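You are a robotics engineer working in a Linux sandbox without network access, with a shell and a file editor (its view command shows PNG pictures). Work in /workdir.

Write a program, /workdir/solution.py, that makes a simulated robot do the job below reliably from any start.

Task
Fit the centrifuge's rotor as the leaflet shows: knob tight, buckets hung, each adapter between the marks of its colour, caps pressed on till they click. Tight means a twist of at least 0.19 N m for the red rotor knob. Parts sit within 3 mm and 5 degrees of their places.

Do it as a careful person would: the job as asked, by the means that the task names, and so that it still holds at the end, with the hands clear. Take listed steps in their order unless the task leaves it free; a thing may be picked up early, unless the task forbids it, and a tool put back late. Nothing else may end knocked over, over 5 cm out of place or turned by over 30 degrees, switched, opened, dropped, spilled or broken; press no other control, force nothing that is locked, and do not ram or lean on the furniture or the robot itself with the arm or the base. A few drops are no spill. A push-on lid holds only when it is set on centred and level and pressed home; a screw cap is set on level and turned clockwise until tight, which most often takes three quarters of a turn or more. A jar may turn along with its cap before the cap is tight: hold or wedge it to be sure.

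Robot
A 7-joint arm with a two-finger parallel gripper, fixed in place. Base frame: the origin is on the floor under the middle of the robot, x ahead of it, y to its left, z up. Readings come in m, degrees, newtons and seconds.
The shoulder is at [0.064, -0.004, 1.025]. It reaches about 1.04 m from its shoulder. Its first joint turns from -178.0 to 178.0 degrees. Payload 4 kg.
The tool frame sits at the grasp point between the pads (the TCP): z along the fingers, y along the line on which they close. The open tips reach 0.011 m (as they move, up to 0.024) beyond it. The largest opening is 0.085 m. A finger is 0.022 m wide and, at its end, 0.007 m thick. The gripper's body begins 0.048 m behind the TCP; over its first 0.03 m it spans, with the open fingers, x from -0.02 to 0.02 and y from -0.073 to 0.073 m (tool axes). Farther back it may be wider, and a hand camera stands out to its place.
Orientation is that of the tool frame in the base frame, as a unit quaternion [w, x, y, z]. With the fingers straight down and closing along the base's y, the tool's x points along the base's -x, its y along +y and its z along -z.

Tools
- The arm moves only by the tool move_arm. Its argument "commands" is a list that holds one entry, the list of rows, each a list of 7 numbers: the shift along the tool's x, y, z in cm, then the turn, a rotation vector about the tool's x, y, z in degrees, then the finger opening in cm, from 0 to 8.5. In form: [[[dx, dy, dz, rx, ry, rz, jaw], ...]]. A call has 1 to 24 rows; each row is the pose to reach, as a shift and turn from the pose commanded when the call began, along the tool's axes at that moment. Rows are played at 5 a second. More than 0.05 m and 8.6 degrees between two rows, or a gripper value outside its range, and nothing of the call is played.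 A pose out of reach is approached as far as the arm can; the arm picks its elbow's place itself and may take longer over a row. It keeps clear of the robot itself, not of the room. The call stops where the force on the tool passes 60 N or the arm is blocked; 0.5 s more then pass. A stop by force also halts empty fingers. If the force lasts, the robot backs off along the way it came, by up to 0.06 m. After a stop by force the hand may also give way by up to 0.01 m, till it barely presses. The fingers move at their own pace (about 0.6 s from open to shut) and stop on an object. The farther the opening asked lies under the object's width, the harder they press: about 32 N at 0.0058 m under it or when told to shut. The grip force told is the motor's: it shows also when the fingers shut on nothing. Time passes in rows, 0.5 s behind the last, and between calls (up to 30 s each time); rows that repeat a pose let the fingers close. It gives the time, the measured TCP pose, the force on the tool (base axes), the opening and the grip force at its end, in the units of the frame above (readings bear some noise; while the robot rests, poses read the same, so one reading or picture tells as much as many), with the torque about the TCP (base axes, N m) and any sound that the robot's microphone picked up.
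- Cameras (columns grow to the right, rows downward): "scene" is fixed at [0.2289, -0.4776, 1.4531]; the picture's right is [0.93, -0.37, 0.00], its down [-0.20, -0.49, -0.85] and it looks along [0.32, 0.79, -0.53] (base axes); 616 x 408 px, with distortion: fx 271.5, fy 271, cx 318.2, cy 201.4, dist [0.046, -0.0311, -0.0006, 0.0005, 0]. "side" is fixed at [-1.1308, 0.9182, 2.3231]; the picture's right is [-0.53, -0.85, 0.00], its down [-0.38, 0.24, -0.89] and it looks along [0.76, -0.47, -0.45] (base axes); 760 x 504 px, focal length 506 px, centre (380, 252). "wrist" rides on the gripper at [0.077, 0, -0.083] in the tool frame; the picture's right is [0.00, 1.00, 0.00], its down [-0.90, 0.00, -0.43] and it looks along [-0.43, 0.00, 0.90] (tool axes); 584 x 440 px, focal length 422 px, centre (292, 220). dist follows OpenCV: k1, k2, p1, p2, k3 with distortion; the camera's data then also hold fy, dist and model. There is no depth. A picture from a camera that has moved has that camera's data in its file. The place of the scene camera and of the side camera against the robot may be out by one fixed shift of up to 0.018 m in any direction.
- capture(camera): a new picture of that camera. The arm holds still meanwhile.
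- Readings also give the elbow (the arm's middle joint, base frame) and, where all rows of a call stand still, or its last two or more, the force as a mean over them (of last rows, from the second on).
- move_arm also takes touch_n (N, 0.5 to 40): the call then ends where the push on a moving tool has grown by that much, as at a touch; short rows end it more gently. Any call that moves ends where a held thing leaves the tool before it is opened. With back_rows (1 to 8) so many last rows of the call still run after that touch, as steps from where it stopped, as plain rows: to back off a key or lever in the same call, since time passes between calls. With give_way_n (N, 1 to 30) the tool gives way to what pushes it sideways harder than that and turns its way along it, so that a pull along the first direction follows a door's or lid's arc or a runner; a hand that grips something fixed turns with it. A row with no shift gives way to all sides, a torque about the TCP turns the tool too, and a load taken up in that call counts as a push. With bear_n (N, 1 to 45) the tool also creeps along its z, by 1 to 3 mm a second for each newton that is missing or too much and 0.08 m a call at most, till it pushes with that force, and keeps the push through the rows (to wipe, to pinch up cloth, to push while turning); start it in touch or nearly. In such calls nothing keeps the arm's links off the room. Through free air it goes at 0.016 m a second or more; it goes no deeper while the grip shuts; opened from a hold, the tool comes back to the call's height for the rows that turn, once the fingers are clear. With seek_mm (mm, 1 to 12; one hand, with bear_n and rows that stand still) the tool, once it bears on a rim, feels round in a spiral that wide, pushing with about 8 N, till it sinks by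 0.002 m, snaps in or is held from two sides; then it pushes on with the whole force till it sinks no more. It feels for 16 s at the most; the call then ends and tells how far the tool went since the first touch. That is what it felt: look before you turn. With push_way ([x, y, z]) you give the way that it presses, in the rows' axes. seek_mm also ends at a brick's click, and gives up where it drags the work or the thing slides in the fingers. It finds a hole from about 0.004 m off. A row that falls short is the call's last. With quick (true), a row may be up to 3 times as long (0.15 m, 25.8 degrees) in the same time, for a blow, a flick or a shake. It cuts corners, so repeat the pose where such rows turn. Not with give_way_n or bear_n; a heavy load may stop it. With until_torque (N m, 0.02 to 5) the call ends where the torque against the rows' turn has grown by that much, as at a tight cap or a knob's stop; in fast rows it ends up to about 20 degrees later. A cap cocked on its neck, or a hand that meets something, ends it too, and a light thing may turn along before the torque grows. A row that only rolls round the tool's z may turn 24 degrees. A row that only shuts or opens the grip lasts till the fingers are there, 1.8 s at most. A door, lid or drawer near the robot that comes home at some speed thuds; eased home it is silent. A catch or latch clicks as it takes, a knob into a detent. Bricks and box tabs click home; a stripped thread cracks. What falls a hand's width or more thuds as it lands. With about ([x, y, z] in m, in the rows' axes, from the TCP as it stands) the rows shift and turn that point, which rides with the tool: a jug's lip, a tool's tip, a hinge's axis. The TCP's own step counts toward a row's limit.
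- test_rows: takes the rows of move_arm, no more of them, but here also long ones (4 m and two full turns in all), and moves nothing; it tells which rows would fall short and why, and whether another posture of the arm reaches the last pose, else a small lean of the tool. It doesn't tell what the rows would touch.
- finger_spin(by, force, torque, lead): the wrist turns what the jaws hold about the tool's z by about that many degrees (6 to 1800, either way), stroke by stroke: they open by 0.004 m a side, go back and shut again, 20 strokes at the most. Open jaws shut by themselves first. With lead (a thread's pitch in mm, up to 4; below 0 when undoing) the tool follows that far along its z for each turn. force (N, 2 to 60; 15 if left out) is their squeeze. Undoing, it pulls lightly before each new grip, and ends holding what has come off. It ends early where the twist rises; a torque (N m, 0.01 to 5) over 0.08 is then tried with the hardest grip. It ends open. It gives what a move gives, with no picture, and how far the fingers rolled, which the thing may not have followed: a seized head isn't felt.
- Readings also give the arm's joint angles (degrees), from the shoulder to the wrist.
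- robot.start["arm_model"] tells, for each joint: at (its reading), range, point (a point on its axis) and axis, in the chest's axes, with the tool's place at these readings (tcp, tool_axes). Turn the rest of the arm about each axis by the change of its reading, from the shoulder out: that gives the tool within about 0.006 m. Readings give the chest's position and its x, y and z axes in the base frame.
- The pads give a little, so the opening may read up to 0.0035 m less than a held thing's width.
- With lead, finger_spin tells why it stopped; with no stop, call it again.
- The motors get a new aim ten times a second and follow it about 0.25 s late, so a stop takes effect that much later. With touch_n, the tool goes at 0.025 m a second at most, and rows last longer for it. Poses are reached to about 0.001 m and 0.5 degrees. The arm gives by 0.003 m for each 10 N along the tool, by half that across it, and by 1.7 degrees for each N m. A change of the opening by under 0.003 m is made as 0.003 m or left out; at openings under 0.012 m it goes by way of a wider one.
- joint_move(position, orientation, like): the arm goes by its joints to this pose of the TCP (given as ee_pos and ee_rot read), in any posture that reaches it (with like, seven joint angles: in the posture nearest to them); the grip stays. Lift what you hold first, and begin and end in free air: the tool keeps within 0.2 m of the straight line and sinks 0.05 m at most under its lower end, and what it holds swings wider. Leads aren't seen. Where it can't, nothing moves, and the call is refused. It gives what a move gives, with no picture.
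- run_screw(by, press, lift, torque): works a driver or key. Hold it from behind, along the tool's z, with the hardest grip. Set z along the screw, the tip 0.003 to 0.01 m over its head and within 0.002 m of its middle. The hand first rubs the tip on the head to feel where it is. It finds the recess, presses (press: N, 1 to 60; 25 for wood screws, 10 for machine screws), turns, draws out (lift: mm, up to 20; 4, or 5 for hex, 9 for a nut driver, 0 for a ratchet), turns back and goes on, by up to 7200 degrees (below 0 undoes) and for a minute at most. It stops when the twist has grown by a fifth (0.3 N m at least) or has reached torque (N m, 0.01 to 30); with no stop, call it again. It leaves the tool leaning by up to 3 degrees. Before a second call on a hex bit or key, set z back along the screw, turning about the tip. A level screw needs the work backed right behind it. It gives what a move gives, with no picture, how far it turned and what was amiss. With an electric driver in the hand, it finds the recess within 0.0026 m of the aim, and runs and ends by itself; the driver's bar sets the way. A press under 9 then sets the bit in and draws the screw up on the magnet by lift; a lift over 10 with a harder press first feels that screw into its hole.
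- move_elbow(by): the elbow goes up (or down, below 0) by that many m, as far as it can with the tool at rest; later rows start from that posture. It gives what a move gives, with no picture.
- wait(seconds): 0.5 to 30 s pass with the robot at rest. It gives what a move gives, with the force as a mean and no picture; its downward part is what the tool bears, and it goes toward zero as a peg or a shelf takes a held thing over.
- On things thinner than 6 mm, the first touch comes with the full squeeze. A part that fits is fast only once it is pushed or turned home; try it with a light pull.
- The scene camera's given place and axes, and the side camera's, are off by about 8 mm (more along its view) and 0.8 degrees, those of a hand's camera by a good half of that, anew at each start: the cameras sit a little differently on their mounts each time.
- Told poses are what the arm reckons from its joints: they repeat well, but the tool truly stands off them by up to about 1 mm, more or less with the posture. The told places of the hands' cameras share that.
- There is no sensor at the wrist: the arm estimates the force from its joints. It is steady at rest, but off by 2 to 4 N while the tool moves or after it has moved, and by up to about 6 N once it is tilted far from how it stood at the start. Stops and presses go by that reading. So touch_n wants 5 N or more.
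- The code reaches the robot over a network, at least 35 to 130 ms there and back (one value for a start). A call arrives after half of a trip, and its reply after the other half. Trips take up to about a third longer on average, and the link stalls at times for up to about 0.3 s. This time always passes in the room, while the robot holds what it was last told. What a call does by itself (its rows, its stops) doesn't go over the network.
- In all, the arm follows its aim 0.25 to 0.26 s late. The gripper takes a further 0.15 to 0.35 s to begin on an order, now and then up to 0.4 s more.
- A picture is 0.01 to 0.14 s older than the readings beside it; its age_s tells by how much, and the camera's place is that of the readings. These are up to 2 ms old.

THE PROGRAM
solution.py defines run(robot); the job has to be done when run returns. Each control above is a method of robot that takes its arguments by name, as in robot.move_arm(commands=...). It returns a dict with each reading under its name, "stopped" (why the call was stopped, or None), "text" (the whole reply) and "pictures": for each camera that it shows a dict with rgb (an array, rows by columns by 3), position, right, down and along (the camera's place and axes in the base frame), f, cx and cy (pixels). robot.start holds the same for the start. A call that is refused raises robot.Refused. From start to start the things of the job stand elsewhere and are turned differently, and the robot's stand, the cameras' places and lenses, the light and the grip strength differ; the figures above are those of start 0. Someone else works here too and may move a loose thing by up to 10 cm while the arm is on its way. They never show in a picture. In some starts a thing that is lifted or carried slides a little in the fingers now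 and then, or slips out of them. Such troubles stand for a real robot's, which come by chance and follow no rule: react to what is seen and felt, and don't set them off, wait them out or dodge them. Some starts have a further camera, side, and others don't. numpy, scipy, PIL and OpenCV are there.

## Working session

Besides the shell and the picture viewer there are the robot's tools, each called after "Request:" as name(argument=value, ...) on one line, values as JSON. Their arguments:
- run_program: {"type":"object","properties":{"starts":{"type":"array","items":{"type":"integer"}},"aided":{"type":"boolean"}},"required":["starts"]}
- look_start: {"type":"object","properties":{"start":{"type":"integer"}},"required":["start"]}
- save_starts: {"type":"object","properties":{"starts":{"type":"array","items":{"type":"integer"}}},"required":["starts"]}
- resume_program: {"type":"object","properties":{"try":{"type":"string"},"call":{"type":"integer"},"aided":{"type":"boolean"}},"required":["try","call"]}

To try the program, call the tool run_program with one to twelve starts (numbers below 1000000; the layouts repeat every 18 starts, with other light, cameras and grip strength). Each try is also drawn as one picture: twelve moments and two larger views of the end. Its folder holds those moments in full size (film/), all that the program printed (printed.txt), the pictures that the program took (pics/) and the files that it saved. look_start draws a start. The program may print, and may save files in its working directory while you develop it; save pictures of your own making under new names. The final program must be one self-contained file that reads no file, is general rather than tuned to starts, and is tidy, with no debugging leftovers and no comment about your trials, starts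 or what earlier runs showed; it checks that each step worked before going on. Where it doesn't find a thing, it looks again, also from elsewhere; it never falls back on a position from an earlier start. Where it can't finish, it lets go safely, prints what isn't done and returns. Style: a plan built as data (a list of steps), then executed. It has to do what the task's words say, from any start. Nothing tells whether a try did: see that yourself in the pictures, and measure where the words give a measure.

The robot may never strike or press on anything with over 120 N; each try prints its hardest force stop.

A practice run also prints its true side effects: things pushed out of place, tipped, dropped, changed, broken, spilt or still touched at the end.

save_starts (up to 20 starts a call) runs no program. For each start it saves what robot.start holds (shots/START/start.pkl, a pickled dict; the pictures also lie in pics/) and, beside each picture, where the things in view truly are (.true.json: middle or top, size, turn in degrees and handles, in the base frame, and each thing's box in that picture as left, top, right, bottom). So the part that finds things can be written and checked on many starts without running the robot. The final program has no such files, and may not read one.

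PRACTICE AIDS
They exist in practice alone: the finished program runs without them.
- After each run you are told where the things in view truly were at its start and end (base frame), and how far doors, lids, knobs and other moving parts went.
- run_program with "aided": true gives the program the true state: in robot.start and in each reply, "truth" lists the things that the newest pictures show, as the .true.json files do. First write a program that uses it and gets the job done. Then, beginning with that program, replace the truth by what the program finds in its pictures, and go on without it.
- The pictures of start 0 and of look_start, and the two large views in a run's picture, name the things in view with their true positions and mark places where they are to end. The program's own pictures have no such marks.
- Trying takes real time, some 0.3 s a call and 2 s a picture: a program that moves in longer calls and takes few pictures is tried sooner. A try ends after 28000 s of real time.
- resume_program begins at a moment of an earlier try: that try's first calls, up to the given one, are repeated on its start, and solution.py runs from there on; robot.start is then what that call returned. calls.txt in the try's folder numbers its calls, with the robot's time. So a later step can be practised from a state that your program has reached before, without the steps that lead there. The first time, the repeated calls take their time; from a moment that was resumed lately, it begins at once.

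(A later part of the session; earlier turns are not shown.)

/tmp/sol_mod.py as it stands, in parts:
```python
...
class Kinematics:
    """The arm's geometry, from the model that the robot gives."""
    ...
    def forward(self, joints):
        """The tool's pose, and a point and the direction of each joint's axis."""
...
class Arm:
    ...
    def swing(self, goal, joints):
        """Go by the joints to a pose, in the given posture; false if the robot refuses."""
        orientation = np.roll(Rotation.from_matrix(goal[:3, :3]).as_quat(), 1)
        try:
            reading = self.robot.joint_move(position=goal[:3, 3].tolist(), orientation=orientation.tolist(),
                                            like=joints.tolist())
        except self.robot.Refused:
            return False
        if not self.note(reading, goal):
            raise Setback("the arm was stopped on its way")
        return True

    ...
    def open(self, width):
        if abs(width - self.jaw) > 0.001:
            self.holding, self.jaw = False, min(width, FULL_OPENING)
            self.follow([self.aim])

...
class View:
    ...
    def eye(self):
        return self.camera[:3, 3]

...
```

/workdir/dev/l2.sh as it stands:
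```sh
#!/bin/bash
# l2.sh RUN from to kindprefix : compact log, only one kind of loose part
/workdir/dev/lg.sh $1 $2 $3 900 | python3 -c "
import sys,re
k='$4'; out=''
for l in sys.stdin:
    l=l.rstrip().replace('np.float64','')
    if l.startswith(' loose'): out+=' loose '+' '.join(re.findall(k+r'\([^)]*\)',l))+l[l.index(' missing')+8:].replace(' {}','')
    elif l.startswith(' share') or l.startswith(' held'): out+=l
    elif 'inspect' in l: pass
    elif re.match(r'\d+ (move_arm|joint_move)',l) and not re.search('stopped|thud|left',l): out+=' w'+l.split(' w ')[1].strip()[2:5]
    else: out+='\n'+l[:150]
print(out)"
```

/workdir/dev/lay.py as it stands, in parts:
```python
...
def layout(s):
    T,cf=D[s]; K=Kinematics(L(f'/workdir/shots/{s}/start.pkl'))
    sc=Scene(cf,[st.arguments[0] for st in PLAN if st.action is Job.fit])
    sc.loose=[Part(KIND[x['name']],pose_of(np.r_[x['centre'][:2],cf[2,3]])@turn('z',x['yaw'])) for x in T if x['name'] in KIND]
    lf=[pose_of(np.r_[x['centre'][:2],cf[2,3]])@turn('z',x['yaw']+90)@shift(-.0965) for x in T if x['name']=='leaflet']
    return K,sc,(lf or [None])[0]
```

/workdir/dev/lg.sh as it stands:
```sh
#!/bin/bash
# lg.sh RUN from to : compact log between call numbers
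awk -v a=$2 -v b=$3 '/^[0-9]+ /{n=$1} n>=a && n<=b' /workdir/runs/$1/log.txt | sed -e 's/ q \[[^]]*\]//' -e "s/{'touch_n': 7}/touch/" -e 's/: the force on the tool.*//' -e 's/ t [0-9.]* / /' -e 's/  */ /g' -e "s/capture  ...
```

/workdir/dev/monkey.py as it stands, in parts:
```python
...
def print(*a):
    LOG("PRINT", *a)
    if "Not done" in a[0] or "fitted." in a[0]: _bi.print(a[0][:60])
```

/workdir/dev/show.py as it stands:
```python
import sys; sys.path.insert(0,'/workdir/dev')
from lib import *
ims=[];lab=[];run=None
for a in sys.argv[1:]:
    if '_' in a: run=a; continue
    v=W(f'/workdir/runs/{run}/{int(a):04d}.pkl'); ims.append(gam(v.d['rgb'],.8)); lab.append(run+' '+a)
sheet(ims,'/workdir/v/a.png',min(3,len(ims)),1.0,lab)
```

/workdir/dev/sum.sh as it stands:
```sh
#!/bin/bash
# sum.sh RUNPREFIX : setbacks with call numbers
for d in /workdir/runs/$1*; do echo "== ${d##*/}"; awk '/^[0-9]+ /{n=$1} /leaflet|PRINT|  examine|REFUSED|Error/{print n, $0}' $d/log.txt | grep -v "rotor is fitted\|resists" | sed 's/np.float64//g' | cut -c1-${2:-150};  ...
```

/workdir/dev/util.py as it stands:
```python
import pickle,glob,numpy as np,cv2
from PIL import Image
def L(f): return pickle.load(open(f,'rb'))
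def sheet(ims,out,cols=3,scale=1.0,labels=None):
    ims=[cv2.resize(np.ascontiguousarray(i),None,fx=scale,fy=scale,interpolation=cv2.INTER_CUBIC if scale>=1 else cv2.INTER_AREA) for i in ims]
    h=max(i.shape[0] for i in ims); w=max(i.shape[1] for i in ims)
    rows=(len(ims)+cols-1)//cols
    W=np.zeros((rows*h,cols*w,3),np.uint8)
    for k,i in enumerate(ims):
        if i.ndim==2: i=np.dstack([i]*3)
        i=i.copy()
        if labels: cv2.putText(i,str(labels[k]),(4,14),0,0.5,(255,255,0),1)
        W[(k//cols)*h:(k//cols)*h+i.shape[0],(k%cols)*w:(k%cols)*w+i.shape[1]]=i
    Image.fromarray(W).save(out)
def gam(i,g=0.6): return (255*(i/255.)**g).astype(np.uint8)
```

View /workdir/runs/022_start35/film.png

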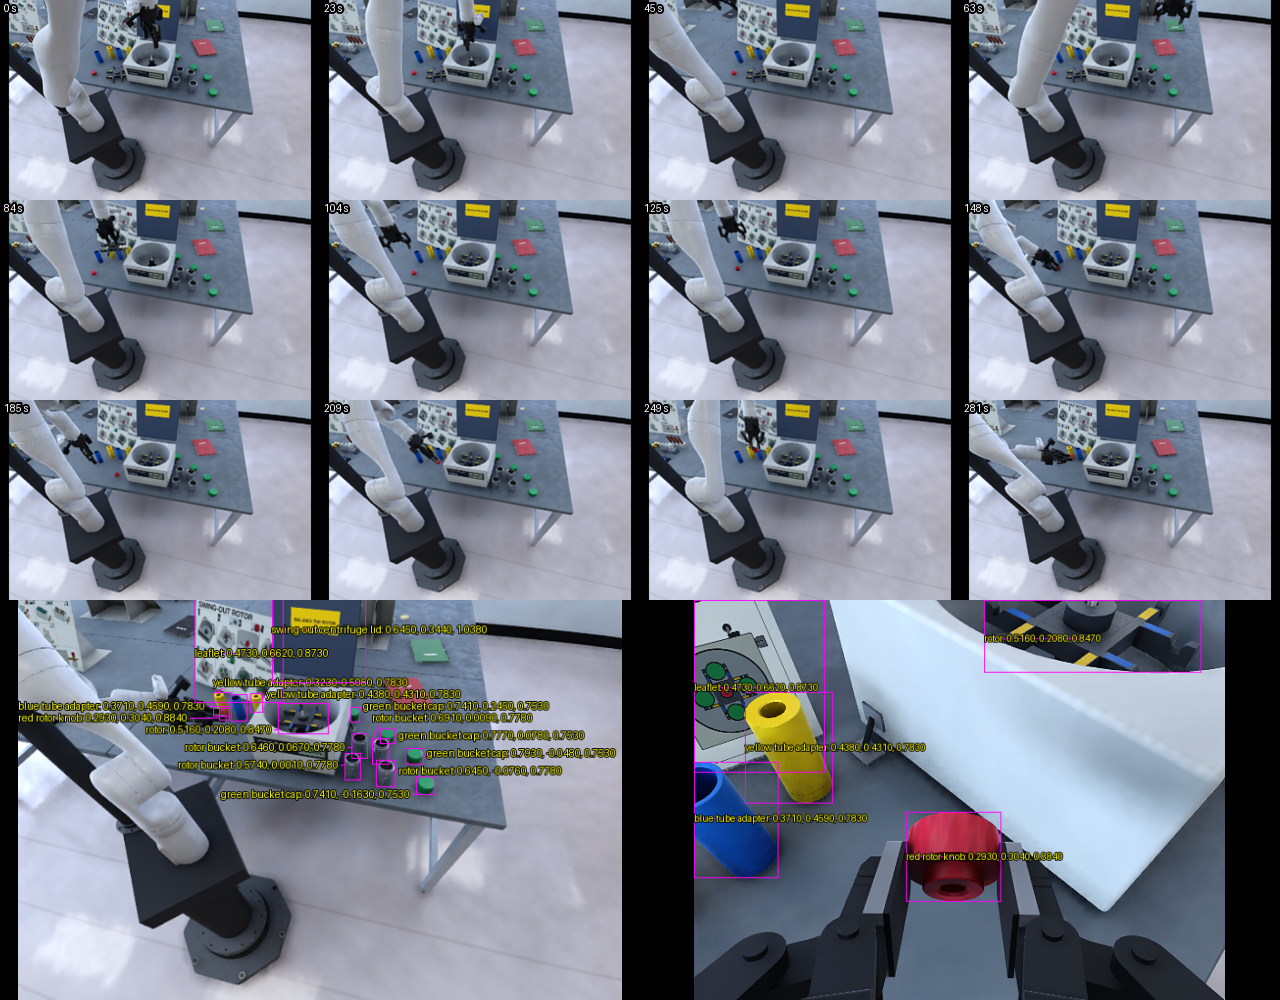

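```bash
cd /workdir && python - <<'E'
import sys; sys.path.insert(0,'/workdir/dev')
from util import *
fs=sorted(glob.glob('/workdir/shots/*/pics/000_side.png'))[:3]+['/workdir/runs/022_start35/film/11_281s.png']
print(fs)
sheet([np.array(Image.open(f).convert('RGB')) for f in fs],'/workdir/v/a.png',2,1.0,[f[9:20] for f in fs])
d=L('/workdir/shots/0/start.pkl'); print({k:v for k,v in d.items() if k not in('pictures','text')})
E
grep -h REFUSED runs/02*/log.txt runs/019*/log.txt | python3 -c "
import sys,re,ast
seen=set()
for l in sys.stdin:
    d=ast.literal_eval(l[l.index('{'):]); k=tuple(round(x) for x in d['like'])
    if k not in seen: seen.add(k); print([round(x,2) for x in d['position']],k,l[l.index('move')+5:l.index('{')][:30])
" | head -50
```

```text
['/workdir/shots/0/pics/000_side.png', '/workdir/shots/10/pics/000_side.png', '/workdir/shots/13/pics/000_side.png', '/workdir/runs/022_start35/film/11_281s.png']
{'stopped': None, 't': 0.0, 'ee_pos': [0.4571, -0.0486, 1.0695], 'ee_rot': [0.0, 0.0, 1.0, 0.0], 'force': [0.0, 0.0, 0.0], 'moment': [0.0, 0.0, 0.0], 'grip_width': 0.0853, 'gripper_force': 0.1, 'joint angles': [47.6, 33.9, 93.3, 89.6, -33.8, 92.2, -135.1], 'elbow': [0.2308, 0.169, 1.3711], 'chest position': [0.0001, -0.0, 1.0248], 'chest axes': [[1.0, -0.0002, 0.0], [0.0002, 1.0, 0.0], [0.0, 0.0, 1.0]], 'arm_model': {'at': [47.64, 33.87, 93.3, 89.59, -33.85, 92.17, -135.11], 'range': [[-175.0, 175.0], [-126.0, 126.0], [-175.0, 175.0], [2.0, 145.0], [-175.0, 175.0], [-117.0, 117.0], [-175.0, 175.0]], 'point': [[0.06, 0.0, -0.1284], [0.064, -0.0036, 0.0], [0.1477, 0.0787, 0.1747], [0.2305, 0.169, 0.3458], [0.3819, 0.0258, 0.3502], [0.4571, -0.0488, 0.3542], [0.4572, -0.0487, 0.1867]], 'axis': [[0.0, 0.0, 1.0], [-0.739, 0.6737, 0.0], [-0.3755, -0.4119, -0.8303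], [0.601, 0.5737, -0.5564], [-0.7082, 0.705, -0.038], [0.7055, 0.7087, 0.0002], [-0.0002, -0.0001, 1.0]], 'slides': [False, False, False, False, False, False, False], 'tcp': [0.4573, -0.0487, 0.0447], 'tool_axes': [[-1.0, -0.0003, -0.0002], [-0.0003, 1.0, 0.0001], [0.0002, 0.0001, -1.0]]}}
[0.02, 0.41, 0.94] (101, 27, 0, 93, 7, 70, 30) it found no way there; nothing
[-0.01, 0.35, 0.94] (111, 18, 0, 108, 13, 60, 56) it found no way there; nothing
[0.24, 0.39, 0.92] (103, 34, 0, 132, 89, 61, -165) it found no way there; nothing
[0.29, 0.25, 0.89] (84, 39, 8, 108, 34, 71, -88) it found no way there; nothing
[0.27, 0.28, 0.86] (88, 34, 8, 116, 37, 54, -84) it found no way there; nothing
[0.31, 0.27, 0.9] (86, 38, 8, 109, 41, 70, -76) it found no way there; nothing
[0.27, 0.4, 0.92] (45, 34, 0, 92, -27, 69, -52) it found no way there; nothing
[0.31, 0.28, 0.9] (89, 37, 8, 112, 44, 67, -70) it found no way there; nothing
[0.27, 0.4, 0.92] (48, 39, 0, 82, -21, 80, -41) it found no way there; nothing
[0.3, 0.28, 0.9] (91, 35, 8, 115, 48, 63, -64) it found no way there; nothing
[0.27, 0.4, 0.92] (43, 28, 0, 102, -34, 58, -63) it found no way there; nothing
[0.29, 0.29, 0.9] (93, 33, 8, 120, 51, 59, -59) it found no way there; nothing
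[0.28, 0.27, 0.89] (88, 39, 8, 108, 36, 71, -85) it found no way there; nothing
[0.22, 0.47, 1.0] (100, 25, 0, 110, 66, 60, -121) it found no way there; nothing
[0.22, 0.47, 0.99] (101, 34, 0, 98, 59, 74, -135) it found no way there; nothing
[0.0, 0.58, 1.13] (107, 26, 0, 62, 22, 78, -59) it found no way there; nothing
[0.14, 0.52, 1.13] (91, 14, 0, 80, 18, 67, -45) it found no way there; nothing
[0.13, 0.58, 1.17] (100, 14, 0, 84, 41, 57, -66) it found no way there; nothing
[0.09, 0.53, 1.14] (111, 10, 0, 101, 60, 55, -92) it found no way there; nothing
[0.22, 0.42, 1.05] (90, 15, 0, 98, 36, 68, -43) it found no way there; nothing
[0.14, 0.59, 1.12] (98, 18, 0, 90, 45, 49, -72) it found no way there; nothing
[0.11, 0.55, 1.09] (107, 15, 0, 105, 67, 48, -100) it found no way there; nothing
[0.08, 0.52, 1.05] (117, 18, 0, 118, 84, 55, -128) it found no way there; nothing
[0.04, 0.45, 0.92] (100, 27, 0, 97, 14, 59, 72) it found no way there; nothing
```

View /workdir/v/a.png

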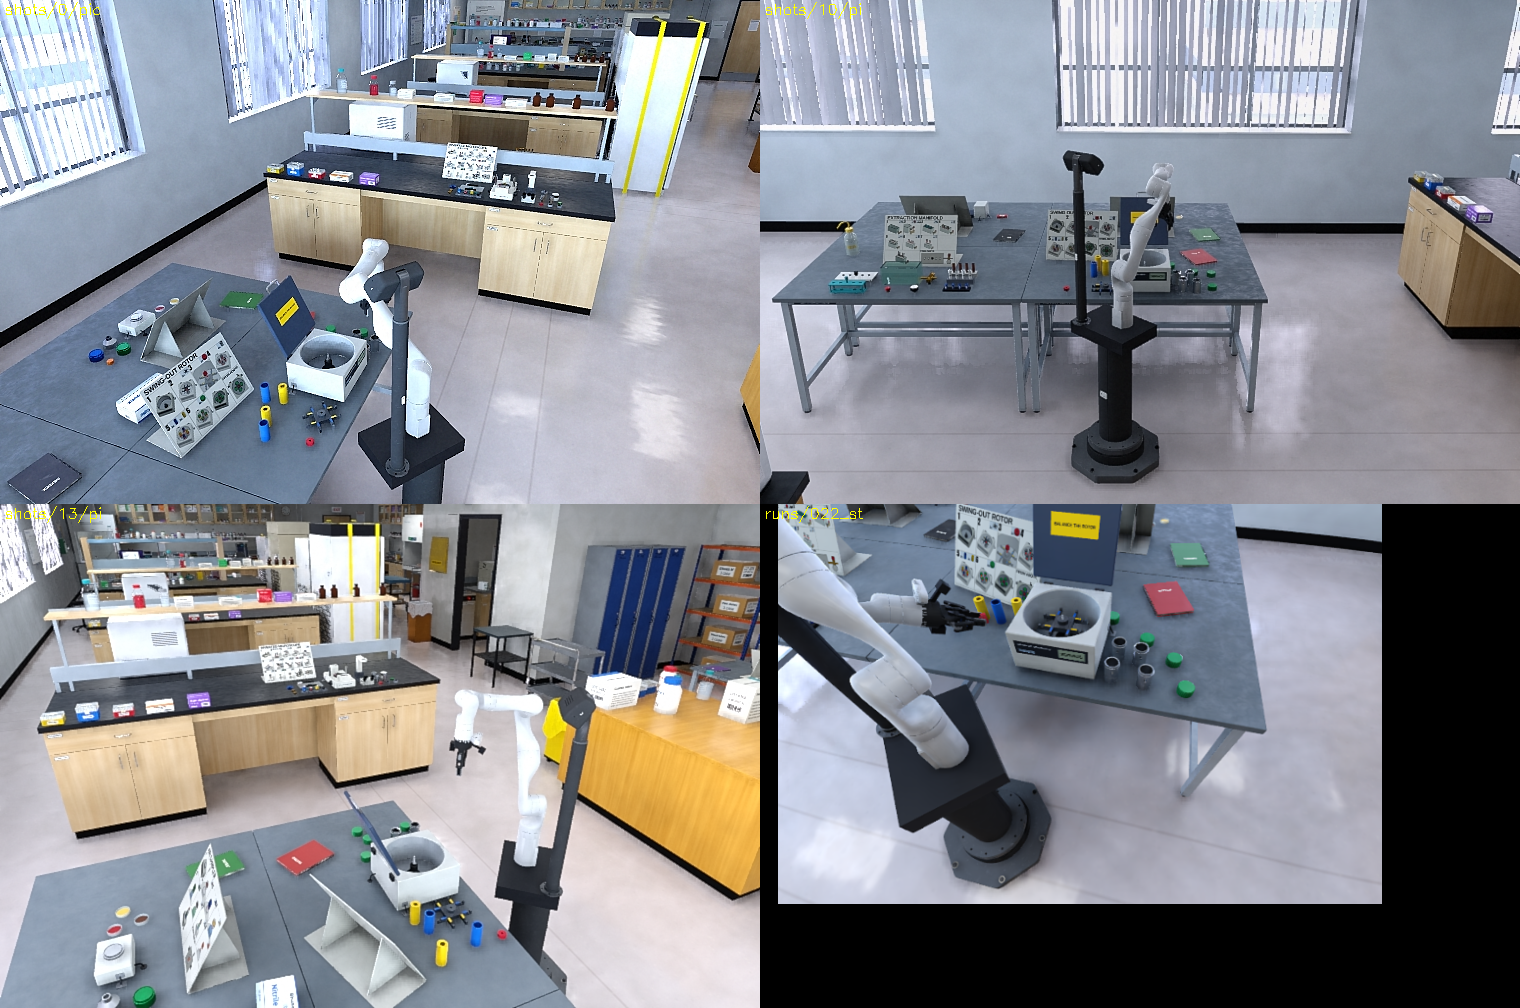

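```bash
cd /workdir && export OMP_NUM_THREADS=1 && cat > /tmp/t.py <<'E'
import sys,json,re,ast; sys.path.insert(0,'/workdir/dev')
from lib import *
def ray(s,px):
    d=json.load(open(f'/workdir/shots/{s}/pics/000_side.json')) if 0 else L(f'/workdir/shots/{s}/start.pkl')['pictures']['side']
    r=np.array(d['right'])*(px[0]-d['cx'])/d['f']+np.array(d['down'])*(px[1]-d['cy'])/d['f']+d['along']; return np.array(d['position']),r/norm(r)
def tri(obs):
    A=np.zeros((3,3));b=np.zeros(3)
    for s,px in obs:
        p,r=ray(s,px); M=np.eye(3)-np.outer(r,r); A+=M;b+=M@p
    return np.linalg.solve(A,b).round(3)
print('foot',tri([(0,(398,468)),(10,(1080-760,322)),(13,(550,888-504))]))
print('top',tri([(0,(402,272)),(10,(1076-760,157)),(13,(580,698-504))]))
print('head tip',tri([(0,(372,290)),(10,(1099-760,167)),(13,(572,720-504))]))
K=Kinematics(L('/workdir/shots/0/start.pkl'))
ok=[];no=[]
for f in glob.glob('/workdir/runs/0[12][0-9]_*/log.txt'):
    last=None
    for l in open(f):
        m=re.search(r' q (\[[^]]*\])',l)
        if m:
            last=ast.literal_eval(m.group(1))
            if last[0]>80: ok.append((l.split()[1],tuple(last)))
        elif 'REFUSED' in l: no.append((tuple(last),tuple(round(x) for x in ast.literal_eval(l[l.index('{'):])['like'])))
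pickle.dump((ok,no),open('/tmp/okno.pkl','wb'))
def el(q): return K.forward(np.array(q))[1][3].round(2)
print(len(ok))
for k,q in sorted(set(ok),key=lambda x:-x[1][0]):
    if k=='joint_move' and q[0]>92: print(k,q,el(q))
print()
for a,b in sorted(set(no)):
    if a[0]<110: print(a,b,el(b))
E
python /tmp/t.py
```

```text
foot [-0.046  0.182  0.746]
top [-0.033  0.183  1.568]
head tip [0.041 0.199 1.491]
577
joint_move (106, 46, 1, 78, 54, 58, -107) [-0.02  0.29  1.32]
joint_move (102, 38, 0, 102, 68, 56, -131) [0.01 0.25 1.36]
joint_move (100, 34, -1, 133, 73, 65, -166) [0.02 0.23 1.37]
joint_move (99, -6, -4, 101, 21, 70, -58) [ 0.07 -0.04  1.44]
joint_move (99, 32, 2, 52, 20, 81, -55) [0.03 0.22 1.38]
joint_move (99, 38, -3, 75, 8, 78, 27) [0.03 0.26 1.36]
joint_move (99, 44, 1, 78, 48, 91, -134) [0.02 0.29 1.33]
joint_move (98, 32, 1, 52, 20, 81, -55) [0.03 0.22 1.38]
joint_move (98, 47, -1, 67, 34, 64, 3) [0.02 0.31 1.31]
joint_move (98, 30, 1, 56, 21, 80, -57) [0.04 0.21 1.39]
joint_move (98, 32, 0, 52, 21, 81, -55) [0.03 0.22 1.38]
joint_move (98, 32, 1, 53, 20, 80, -55) [0.03 0.22 1.38]
joint_move (98, 30, 1, 56, 21, 80, -58) [0.04 0.21 1.39]
joint_move (98, 32, 1, 52, 21, 81, -55) [0.03 0.22 1.38]
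joint_move (98, 30, 1, 57, 21, 80, -58) [0.04 0.21 1.39]
joint_move (98, 32, 0, 52, 21, 81, -56) [0.03 0.22 1.38]
joint_move (98, 32, 0, 53, 21, 81, -56) [0.03 0.22 1.38]
joint_move (98, 32, 1, 53, 20, 80, -56) [0.03 0.22 1.38]
joint_move (98, 32, 2, 53, 20, 80, -55) [0.03 0.22 1.38]
joint_move (97, 33, -2, 112, 60, 67, -56) [0.04 0.23 1.38]
joint_move (97, 30, -1, 56, 22, 80, -58) [0.04 0.21 1.39]
joint_move (97, 30, 0, 56, 22, 80, -58) [0.04 0.21 1.39]
joint_move (97, 30, 1, 57, 21, 80, -58) [0.04 0.21 1.39]
joint_move (97, 29, -1, 57, 22, 80, -58) [0.04 0.2  1.39]
joint_move (97, 29, 0, 57, 21, 80, -57) [0.04 0.2  1.39]
joint_move (97, 30, 0, 57, 22, 80, -58) [0.04 0.21 1.39]
joint_move (97, 30, -1, 57, 22, 80, -58) [0.04 0.21 1.39]
joint_move (97, -5, -6, 101, 21, 70, -58) [ 0.07 -0.04  1.44]
joint_move (96, 29, -2, 57, 22, 80, -58) [0.04 0.2  1.39]
joint_move (96, 30, -2, 56, 22, 81, -58) [0.04 0.21 1.39]
joint_move (95, 28, 1, 97, 48, 66, -131) [0.05 0.2  1.4 ]
joint_move (95, 19, 2, 76, 38, 57, -62) [0.05 0.14 1.42]
joint_move (95, 24, 1, 102, 14, 56, 78) [0.05 0.17 1.41]
joint_move (94, 18, 0, 78, 37, 53, -58) [0.06 0.13 1.42]
joint_move (93, 35, -2, 77, 1, 68, -5) [0.05 0.24 1.37]
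joint_move (93, 35, -1, 77, 1, 67, -4) [0.05 0.24 1.37]
joint_move (93, 35, -1, 78, 1, 67, -5) [0.05 0.24 1.37]

(14, 26, 0, 62, -15, 72, 37) (107, 26, 0, 62, 22, 78, -59) [0.01 0.18 1.4 ]
(58, 19, 0, 80, -4, 75, 32) (90, 15, 0, 98, 36, 68, -43) [0.07 0.11 1.43]
(58, 19, 0, 80, -4, 75, 32) (91, 14, 0, 80, 18, 67, -45) [0.06 0.1  1.43]
(58, 19, 0, 80, -4, 75, 32) (98, 18, 0, 90, 45, 49, -72) [0.05 0.13 1.42]
(58, 19, 0, 80, -4, 75, 32) (100, 14, 0, 84, 41, 57, -66) [0.05 0.1  1.43]
(58, 19, 0, 80, -4, 75, 32) (107, 15, 0, 105, 67, 48, -100) [0.03 0.11 1.43]
(58, 19, 0, 80, -4, 75, 32) (111, 10, 0, 101, 60, 55, -92) [0.04 0.07 1.44]
(63, 33, 1, 86, -13, 67, -56) (100, 27, 0, 97, 14, 59, 72) [0.03 0.19 1.4 ]
(81, 20, 0, 108, 22, 50, -34) (100, 25, 0, 110, 66, 60, -121) [0.03 0.18 1.41]
(82, 18, 0, 110, 16, 50, 94) (101, 27, 0, 93, 7, 70, 30) [0.03 0.19 1.4 ]
(85, 11, 0, 118, -2, 54, -19) (111, 18, 0, 108, 13, 60, 56) [0.02 0.12 1.42]
(85, 46, 0, 68, 31, 93, -64) (101, 34, 0, 98, 59, 74, -135) [0.02 0.23 1.37]
(88, 18, 1, 99, 40, 65, -48) (117, 18, 0, 118, 84, 55, -128) [0.01 0.12 1.42]
(97, 33, -2, 112, 60, 67, -56) (103, 34, 0, 132, 89, 61, -165) [0.01 0.23 1.37]
```

```bash
cd /workdir && for s in 36 38 40; do echo == $s; a=$(awk '/^[0-9]+ /{n=$1} /knob on the stud: DROP/{print n}' runs/022_start$s/log.txt); dev/l2.sh 022_start$s $((a-1)) $((a+48)) kno | grep -v "loose  {" | cut -c1-200; done
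```

```text
== 36

101 move_arm [0.2875, 0.4305, 0.8933] F [-2.2, -3.7, 4.1] M 0.37 w 0.0852 thud
102 wait {'seconds': 1.0} [0.2875, 0.4305, 0.8934] F [-2.2, -3.6, 4.0] M 0.37 w 0.0852 thud, thud
PRINT set the knob on the stud: DROP w085 w085
STEP set the knob on the stud
PRINT set the knob on the stud: the part was not found w085
STEP set the knob on the stud
PRINT set the knob on the stud: the part was not found w085
STEP set the knob on the stud
PRINT set the knob on the stud: the part was not found w085
== 38

87 move_arm [0.2443, 0.6023, 0.8722] F [3.2, -0.5, -2.0] M 0.36 w 0.085 thud
88 wait {'seconds': 1.0} [0.2443, 0.6023, 0.8722] F [3.2, -0.4, -2.1] M 0.35 w 0.085 thud, thud
PRINT set the knob on the stud: DROP w085 w085
STEP set the knob on the stud
PRINT set the knob on the stud: the part was not found w085
STEP set the knob on the stud
PRINT set the knob on the stud: the part was not found w085
== 40

65 move_arm [0.1313, 0.5343, 0.9156] F [-1.0, 0.6, -0.1] M 0.26 w 0.0853 thud
66 wait {'seconds': 1.0} [0.1313, 0.5343, 0.9156] F [-0.9, 0.6, -0.2] M 0.26 w 0.0853
PRINT set the knob on the stud: DROP w085 w085
71 cap loose kno(56,305 t89) w085
73 cap w085
75 cap
 examine knob [((0.41), -37), ((0.58), 13), ((0.56), 2), ((0.34), -39)]
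STEP set the knob on the stud
 grasp knob [ 66. 297. 10.] None
 grasp knob [ 66. 297. 10.] None w085 w0
78 cap loose kno(62,300 t179) w0
80 cap loose kno(62,300 t179) w0
82 cap loose kno(62,300 t179) w0 w0 w0 w0 w0 w0 w085
90 cap loose kno(60,299) w085
92 cap w085
94 cap
 examine knob [((0.59), 10), ((0.43), -4), ((0.5), 5), ((0.29), -48)]
STEP set the knob on the stud
 grasp knob [ 61. 298. 10.] None
 grasp knob [ 61. 298. 10.] None w085 w0
PRINT set the knob on the stud: things have moved around the knob w0 w085
100 cap loose kno(60,299) w085
102 cap w085
104 cap
 examine knob [((0.6), 10), ((0.48), -5), ((0.49), 5), ((0.31), -45)]
STEP set the knob on the stud
 grasp knob [ 61. 298. 10.] None
 grasp knob [ 61. 298. 10.] None w085 w0
PRINT set the knob on the stud: things have moved around the knob w0 w084
110 cap loose kno(60,299) w084
112 cap w084
114 cap
 examine knob [((0.6), 13), ((0.45), -3), ((0.46), 1), ((0.32), -44)]
STEP set the knob on the stud
 grasp knob [ 61. 298. 10.] None
 grasp knob [ 61. 298. 10.] None
```

```bash
cd /workdir && export OMP_NUM_THREADS=1 && python dev/show.py 022_start40 71 73 75 82 92 94; python - <<'E'
import sys; sys.path.insert(0,'/workdir/dev')
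from util import *
for n in (71,92):
    print([t for t in L('/workdir/runs/022_start40/%04d.pkl'%n)['truth'] if 'knob' in t['name'] or 'blue' in t['name']])
E
dev/sum.sh 022_start37 130 | grep -v "examine" | awk '{k=$0; sub(/^[0-9]+ /,"",k); if(k!=p) print; p=k}'; dev/sum.sh 022_start39 130
```

```text
[{'name': 'blue tube adapter', 'centre': [0.235, 0.583, 0.783], 'size': [0.037, 0.037, 0.086], 'yaw': -40.0, 'tilt': 0, 'foot_top_z': [0.74, 0.826]}, {'name': 'blue tube adapter', 'centre': [0.083, 0.606, 0.783], 'size': [0.037, 0.037, 0.086], 'yaw': -160.0, 'tilt': 0, 'foot_top_z': [0.74, 0.826]}, {'name': 'red rotor knob', 'centre': [0.202, 0.585, 0.754], 'size': [0.032, 0.032, 0.02], 'yaw': -22.0, 'tilt': 35, 'foot_top_z': [0.733, 0.774]}]
[{'name': 'blue tube adapter', 'centre': [0.239, 0.583, 0.783], 'size': [0.037, 0.037, 0.086], 'yaw': -42.0, 'tilt': 0, 'foot_top_z': [0.74, 0.826]}, {'name': 'blue tube adapter', 'centre': [0.083, 0.606, 0.783], 'size': [0.037, 0.037, 0.086], 'yaw': -160.0, 'tilt': 0, 'foot_top_z': [0.74, 0.826]}, {'name': 'red rotor knob', 'centre': [0.204, 0.583, 0.752], 'size': [0.032, 0.032, 0.02], 'yaw': -30.0, 'tilt': 14, 'foot_top_z': [0.737, 0.767]}]
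== 022_start37
20    leaflet 10.490965
41 PRINT set the rotor on the spindle: DROP
166 PRINT hang bucket 2: the part slipped out of the fingers
216 PRINT hang bucket 3: DROP
256 PRINT hang bucket 3: the bucket has shifted in the fingers
282 PRINT hang bucket 3: the part slipped out of the fingers
319 PRINT hang bucket 3: things have moved around the bucket
408 PRINT hang bucket 4: the bucket has shifted in the fingers
410 410 REFUSED joint_move it found no way there; nothing moved {'position': [0.22410786682818584, 0.47110738708979427, 0.99656050
437 437 REFUSED joint_move it found no way there; nothing moved {'position': [0.2233048752218113, 0.47249335523724867, 0.993428296
437 PRINT hang bucket 4: there is no free way to a pose
622 PRINT set cap 2 on: DROP
652 PRINT set cap 2 on: the part slipped out of the fingers
717 PRINT set cap 3 on: DROP
766 PRINT set cap 4 on: the part was not found
942 PRINT Not done: set cap 4 on; press cap 1 till it clicks; press cap 2 till it clicks; press cap 3 till it clicks; press cap 4 
== 022_start39
20    leaflet 12.6
41 PRINT set the rotor on the spindle: DROP
48    examine rotor [((0.79), 78), ((0.11), -180), ((0.07), -215), ((0.06), -209)]
209 PRINT hang bucket 4: DROP
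220    examine bucket [((0.18), -110), ((0.31), -18), ((0.86), 119), ((0.45), -9)]
289 PRINT put blue adapter 1 between the blue marks: DROP
297    examine blue adapter [((0.98), 96), ((0.97), 25), ((0.21), -53), ((0.19), -71)]
365 PRINT put yellow adapter 1 between the yellow marks: DROP
372    examine yellow adapter [((0.19), -81), ((0.21), -54), ((0.99), 124), ((0.99), 103)]
413 PRINT put yellow adapter 2 between the yellow marks: DROP
421    examine yellow adapter [((0.16), -93), ((0.22), -57), ((0.93), 72), ((0.9), 65)]
559 PRINT set cap 3 on: DROP
566    examine cap [((0.97), 5), ((0.92), 104), ((0.23), -50), ((0.18), -68)]
```

View /workdir/v/a.png

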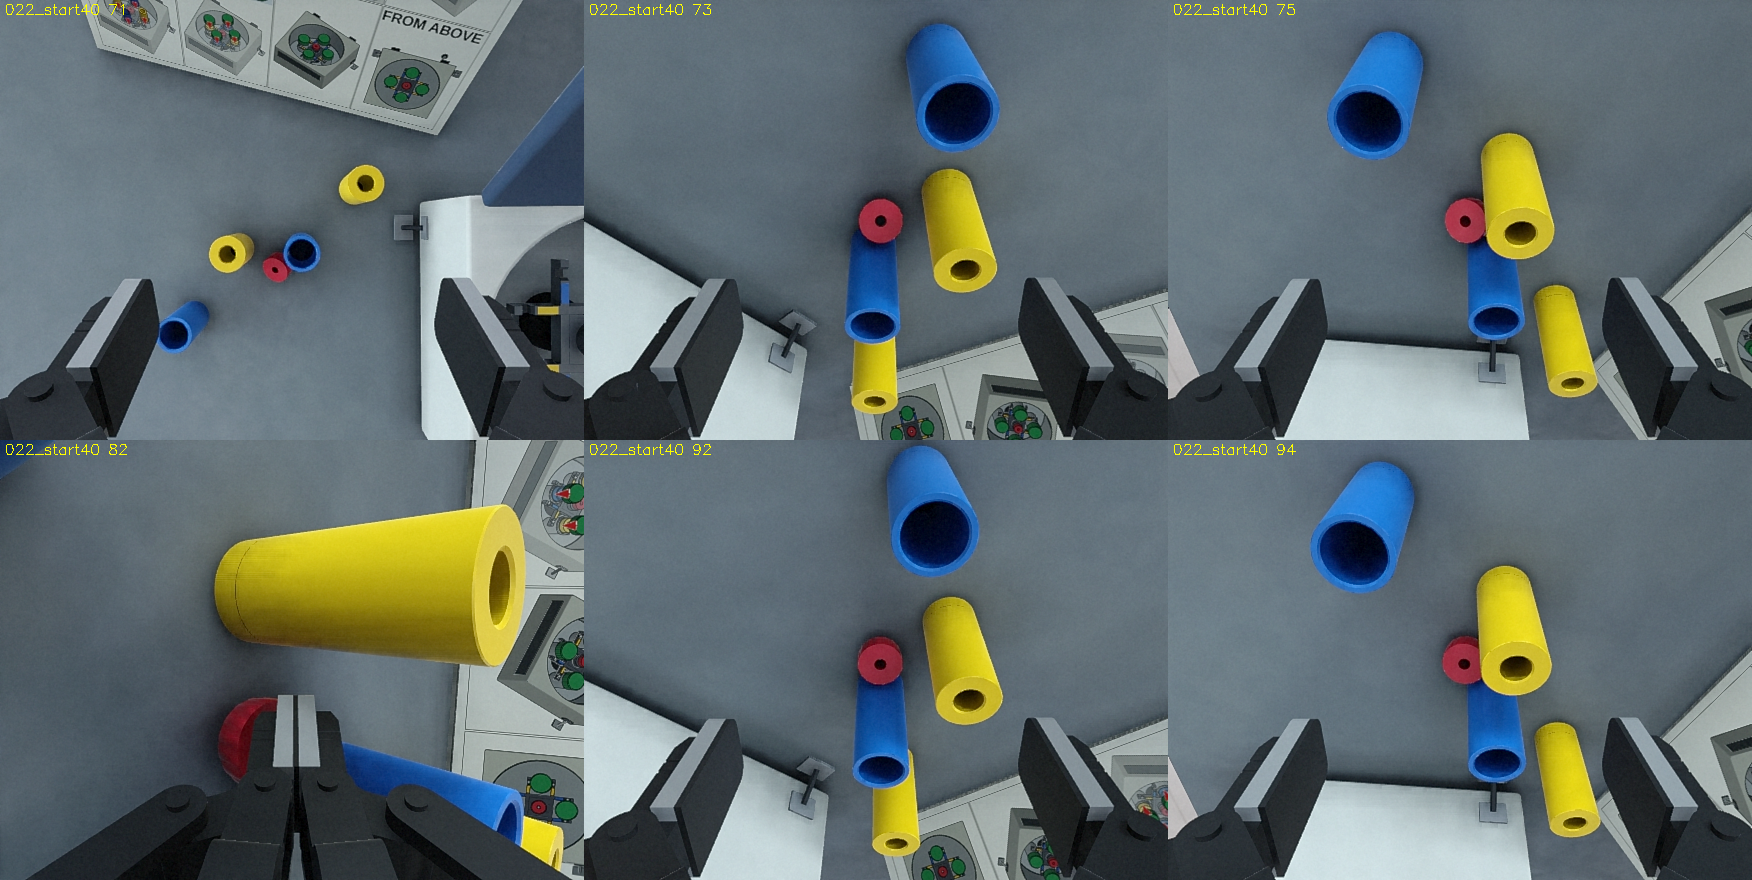

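```bash
cd /workdir && dev/l2.sh 022_start37 243 322 buc | cut -c1-190; dev/l2.sh 022_start37 390 445 buc | cut -c1-190;  dev/l2.sh 022_start37 622 660 cap | cut -c1-170; dev/l2.sh 022_start37 714 718 cap | cut -c1-170
```

```text
 w049
244 cap share 0.45 held bucket in cf [ 4.4 -237.8 211.4 -36.2 91.4 31.9] in hand [-22.8 0.1 -21.4] [37.6 0.5] w049 w049 w049 w049
249 cap share 0.41 held bucket in cf [-122.2 345.2 180.1 18. 89.4 -18.9] in hand [-19.6 -1.2 -26.8] [35.2 1.1] w049
251 cap share 0.6 held bucket in cf [-112.9 341.5 45.9 19.8 97.5 -17.5] in hand [-10.6 -2.3 -23.8] [25.8 1.7] w049
253 move_arm touch [0.1831, 0.5322, 0.7777] F [-0.1, -1.1, -1.4] M -0.2 w 0.0491 stopped in row 3
254 move_arm touch [0.1832, 0.5316, 0.7777] F [-0.9, -2.8, -0.8] M -0.03 w 0.0491 stopped in row 2
255 cap share 0.64 held bucket in cf [-125.3 346.3 39. 18.1 87.4 -18.5] in hand [-11.5 -3.4 -30. ] [25. 2.4] w049
PRINT hang bucket 3: the bucket has shifted in the fingers w049 w049 w049
260 move_arm touch [0.2327, 0.4732, 0.7674] F [-1.1, -0.9, -0.2] M 0.06 w 0.0491 stopped in row 4
261 move_arm touch [0.2328, 0.4734, 0.7673] F [-0.1, -0.9, 0.7] M -0.01 w 0.0491 stopped in row 1 w058 w058 w058 w085
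266 cap loose buc(-132,214 t87) buc(-51,-284 t87) w085
268 cap w085 w085
271 cap
 examine bucket [((-0.03), -124), ((-0.02), -41), ((0.84), 98), ((0.39), -30)]
STEP hang bucket 3
 grasp bucket [-132. 215. 24.] merit 8.7 lean 28 twist 7 open 0.066 away [0. 0. 0.17] w085 w085 w065
275 cap loose buc(-131,214 t87) buc(-51,-284 t87) w065
277 cap loose buc(-134,214 t87) buc(-51,-284 t87) w065
279 cap loose buc(-132,215 t87) buc(-51,-284 t87) w049 w049
282 move_arm [0.2506, 0.4761, 0.7885] F [-0.4, -0.7, 0.5] M -0.01 w 0.0363 stopped in row 2: the held thing left the tool; the commande
PRINT hang bucket 3: the part slipped out of the fingers w0 w0 w085
286 cap loose buc(-103,194 t87) buc(-51,-284 t87) w085
288 cap w085 w085
291 cap
 examine bucket [((-0.08), -138), ((0.08), -31), ((0.81), 104), ((0.42), -31)]
STEP hang bucket 3
 grasp bucket [-103. 195. 24.] None
 grasp bucket [-103. 195. 24.] None
 grasp bucket [ -52. -285. 24.] merit 6.9 lean 28 twist 94 open 0.066 away [0. 0. 0.17] w085 w085 w066
295 cap loose buc(-52,-284 t87) buc(-103,195 t87) w066
297 cap loose buc(-51,-283 t87) buc(-103,195 t87) w066
299 cap loose buc(-50,-286 t87) buc(-103,195 t87) w066 w049 w049 w049 w049
305 cap share 0.6 held bucket in cf [ 25.2 -241. 190.9 95.2 39.1 -104.8] in hand [-32.1 -2. 32.4] [47.9 3.9] w049 w049
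308 cap share 0.67 held bucket in cf [ -26.1 -226.6 184.2 12.7 -35.7 38.7] in hand [-16.5 -2.7 47.7] [19.4 4.4] w049
310 cap share 0.71 held bucket in cf [ -91.7 -278.6 22.4 -11.3 32.1 33.2] in hand [-31.8 -2.2 35.1] [45.9 4.1] w049
312 move_arm touch [0.571, 0.1055, 0.8246] F [-0.7, -1.7, 0.1] M -0.29 w 0.0495 stopped in row 4
313 cap share 0.68 held bucket in cf [ -58.6 -255.2 0.5 -0.3 -0.9 36.8] in hand [-31.5 -2. 35.5] [45.5 3.7] w058 w058
STEP hang bucket 3
 grasp bucket [ -60. -255. 38.] merit 12.0 lean 0 twist 3 open 0.066 away [ 0. -0. 0.17] w058 w058 w066
319 cap loose buc(-62,-264) buc(-103,195 t87)
PRINT hang bucket 3: things have moved around the bucket w066 w085
322 cap loose buc(-62,-264) buc(-103,195 t87)
 w085 w085
392 cap
 examine bucket [((-0.06), -137), ((0.08), -33), ((0.81), 102), ((0.45), -28)]
STEP hang bucket 4
 grasp bucket [-87. 221. 24.] merit 2.7 lean 28 twist 13 open 0.066 away [ 0. -0. 0.17] w085 w085 w066
396 cap loose buc(-86,220 t87) w066
398 cap loose buc(-88,220 t87) w066
400 cap loose buc(-86,223 t87) w066 w049 w049 w049 w049
406 cap share 0.63 held bucket in cf [-115.1 219.6 154.5 -2.5 54.4 9.9] in hand [-21. -2.3 46. ] [25.8 3.8] w049
408 cap share 0.64 held bucket in cf [-81.8 214.1 180. -13.1 23.5 53.9] in hand [-31.8 -2. 35.4] [45.5 3.4]
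PRINT hang bucket 4: the bucket has shifted in the fingers w049
410 REFUSED joint_move it found no way there; nothing moved {'position': [0.22410786682818584, 0.47110738708979427, 0.9965605099629731], 'orientation' w049 w049
413 move_arm touch [0.2328, 0.4737, 0.7811] F [0.4, -0.8, 0.4] M -0.06 w 0.0495 stopped in row 2
414 move_arm touch [0.2327, 0.4739, 0.7807] F [0.2, -0.7, -1.2] M 0.0 w 0.0491 stopped in row 2 w058 w058 w058 w085
419 cap loose buc(-97,222 t87) w085
421 cap w085
423 cap
 examine bucket [((-0.01), -123), ((0.0), -38), ((0.86), 124), ((0.42), -18)]
STEP hang bucket 4
 grasp bucket [-97. 223. 24.] merit 8.7 lean 28 twist 4 open 0.066 away [0. 0. 0.17] w085 w066
426 cap loose buc(-96,223 t87) w066
428 cap loose buc(-97,222 t87) w066
430 cap loose buc(-96,221 t87) w049 w049 w049 w049
435 cap share 0.66 held bucket in cf [-99.5 175.8 189.7 -25.7 80.8 28.2] in hand [-31.1 2. 32. ] [47.6 -3.9] w049
437 REFUSED joint_move it found no way there; nothing moved {'position': [0.2233048752218113, 0.47249335523724867, 0.9934282968496002], 'orientation':
PRINT hang bucket 4: there is no free way to a pose w049
439 cap share 0.63 held bucket in cf [-63.9 237.7 171.4 -1.2 -1.8 -62.8] in hand [-30.8 2. 33.4] [46.5 -3.8] w049
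441 cap share 0.77 held bucket in cf [-63. 237.1 9.5 -1.2 -2.5 -62.7] in hand [-30.4 1.7 34.9] [45.1 -3.5] w049
443 move_arm touch [0.2243, 0.4762, 0.8236] F [-0.1, -0.3, -1.5] M -0.16 w 0.0495 stopped in row 4
444 cap share 0.79 held bucket in cf [-64.2 240.1 0.7 0.1 -0.1 -62.5] in hand [-30.1 1.7 34.5] [45.1 -3.2] w058

622 wait {'seconds': 1.0} [0.8149, 0.1103, 0.8864] F [0.1, -1.8, -2.1] M -0.09 w 0.085 thud, thud
PRINT set cap 2 on: DROP w085 w085
625 cap loose cap(-84,-409) cap(185,-170) {'cap': 1} w085
627 cap loose cap(-84,-409) cap(185,-170) {'cap': 1} w085
629 cap loose cap(-84,-409) cap(185,-171) {'cap': 1} w085
631 cap loose cap(-84,-409) cap(185,-171) {'cap': 1} w085
633 cap loose cap(-83,-409) cap(185,-171) {'cap': 1} w085
635 cap loose cap(-83,-409) cap(185,-171) {'cap': 1} w085
637 cap loose cap(-84,-409) cap(185,-171) {'cap': 1} w085
639 cap loose cap(-84,-409) cap(185,-171) {'cap': 1}
STEP set cap 2 on
 grasp cap [ -84. -409. 13.] merit 12.0 lean 0 twist 1 open 0.067 away [-0. -0. 0.17]
 grasp cap [ 185. -171. 13.] merit 6.8 lean 30 twist 82 open 0.067 away [ 0.03 -0.09 0.17] w085 w067
642 cap loose cap(-84,-409) cap(185,-171) {'cap': 1} w067
644 cap loose cap(-85,-408) cap(185,-171) {'cap': 1} w067
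646 cap loose cap(-84,-409) cap(185,-171) {'cap': 1} w050 w050 w050 w050
651 cap share 0.91 held cap in cf [ 0.7 -409.5 172.1 -0.3 -0.1 -42.8] in hand [ 0.9 -0. 11.4] [-0.1 -0. ]
652 joint_move [0.5858, 0.2381, 0.9391] F [1.3, 0.1, -2.6] M -0.07 w 0.03 thud the held thing left the tool; the commanded pose is now the
PRINT set cap 2 on: the part slipped out of the fingers w0 w085
655 cap loose cap(184,-170) cap(39,-163) {'cap': 1} w085
657 cap w085
659 cap
 examine cap [((0.99), 76), ((0.85), 94), ((0.26), -46), ((0.2), -80)] w085

714 cap share 0.81 held cap in cf [ 39.1 -163.4 198.6 66. 167.2 -1.4] in hand [ 1. 0. 15.3] [29.3 -0.3] w050
716 move_arm [0.5864, 0.2425, 0.913] F [-0.5, -0.6, -1.4] M -0.02 w 0.085 thud
717 wait {'seconds': 1.0} [0.5864, 0.2424, 0.9129] F [-0.5, -0.7, -1.4] M -0.02 w 0.085
PRINT set cap 3 on: DROP w085
```

```bash
cd /workdir && cat > dev/slips.py <<'E'
import glob,re,ast,sys,numpy as np
for f in sorted(glob.glob('/workdir/runs/0[1-9][0-9]_*/log.txt')):
    g=None;pw=0.085;kind=None
    for l in open(f):
        if l.startswith('STEP'): kind=l[5:30].strip()
        m=re.match(r'(\d+) (\w+) .*? ?t ([\d.]+) (\[[^]]*\]) F .* w ([\d.]+) q',l)
        if not m: continue
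        t,p,w=float(m[3]),np.array(ast.literal_eval(m[4])),float(m[5])
        if 'left the tool' in l and g: print(f.split('/')[-2],m[1],m[2],kind,'dt %.1f'%(t-g[0]),'up %.2f side %.2f path %.2f'%(p[2]-g[1][2],np.linalg.norm((p-g[1])[:2]),path+np.linalg.norm(p-pp)))
        elif pw-w>0.005 and w>0.025 and any(abs(w-x)<0.0012 for x in (0.0313,0.0355,0.0362,0.0493,0.0505)): g=(t,p);path=0
        elif g: path+=np.linalg.norm(p-pp)
        pw=w;pp=p
E
python dev/slips.py
```

```text
010_start3 355 move_arm set a cap on bucket 3 dt 2.4 up 0.15 side 0.00 path 0.15
013_start14 52 joint_move set the knob on the stud dt 4.3 up 0.17 side 0.07 path 0.24
013_start5 119 move_arm hang the buckets dt 2.5 up 0.13 side 0.00 path 0.13
018_start17 258 move_arm put yellow adapter 1 betw dt 2.6 up 0.08 side 0.00 path 0.08
019_start20 341 joint_move set cap 2 on dt 5.4 up 0.17 side 0.09 path 0.26
019_start23 134 move_arm hang bucket 1 dt 3.4 up 0.12 side 0.04 path 0.16
019_start23 189 move_arm hang bucket 2 dt 2.4 up 0.01 side 0.11 path 0.12
019_start25 36 move_arm set the rotor on the spin dt 2.4 up 0.01 side 0.06 path 0.07
019_start27 37 move_arm set the rotor on the spin dt 3.4 up 0.09 side 0.08 path 0.16
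019_start27 429 joint_move set cap 4 on dt 7.2 up 0.18 side 0.27 path 0.53
019_start28 37 move_arm set the rotor on the spin dt 3.4 up 0.08 side 0.00 path 0.08
022_start35 92 move_arm set the knob on the stud dt 18.3 up 0.02 side 0.17 path 0.50
022_start35 113 joint_move set the knob on the stud dt 12.6 up 0.15 side 0.03 path 0.29
022_start37 166 move_arm hang bucket 2 dt 3.2 up 0.09 side 0.00 path 0.09
022_start37 282 move_arm hang bucket 3 dt 3.0 up 0.01 side 0.04 path 0.06
022_start37 652 joint_move set cap 2 on dt 6.7 up 0.17 side 0.26 path 0.50
```

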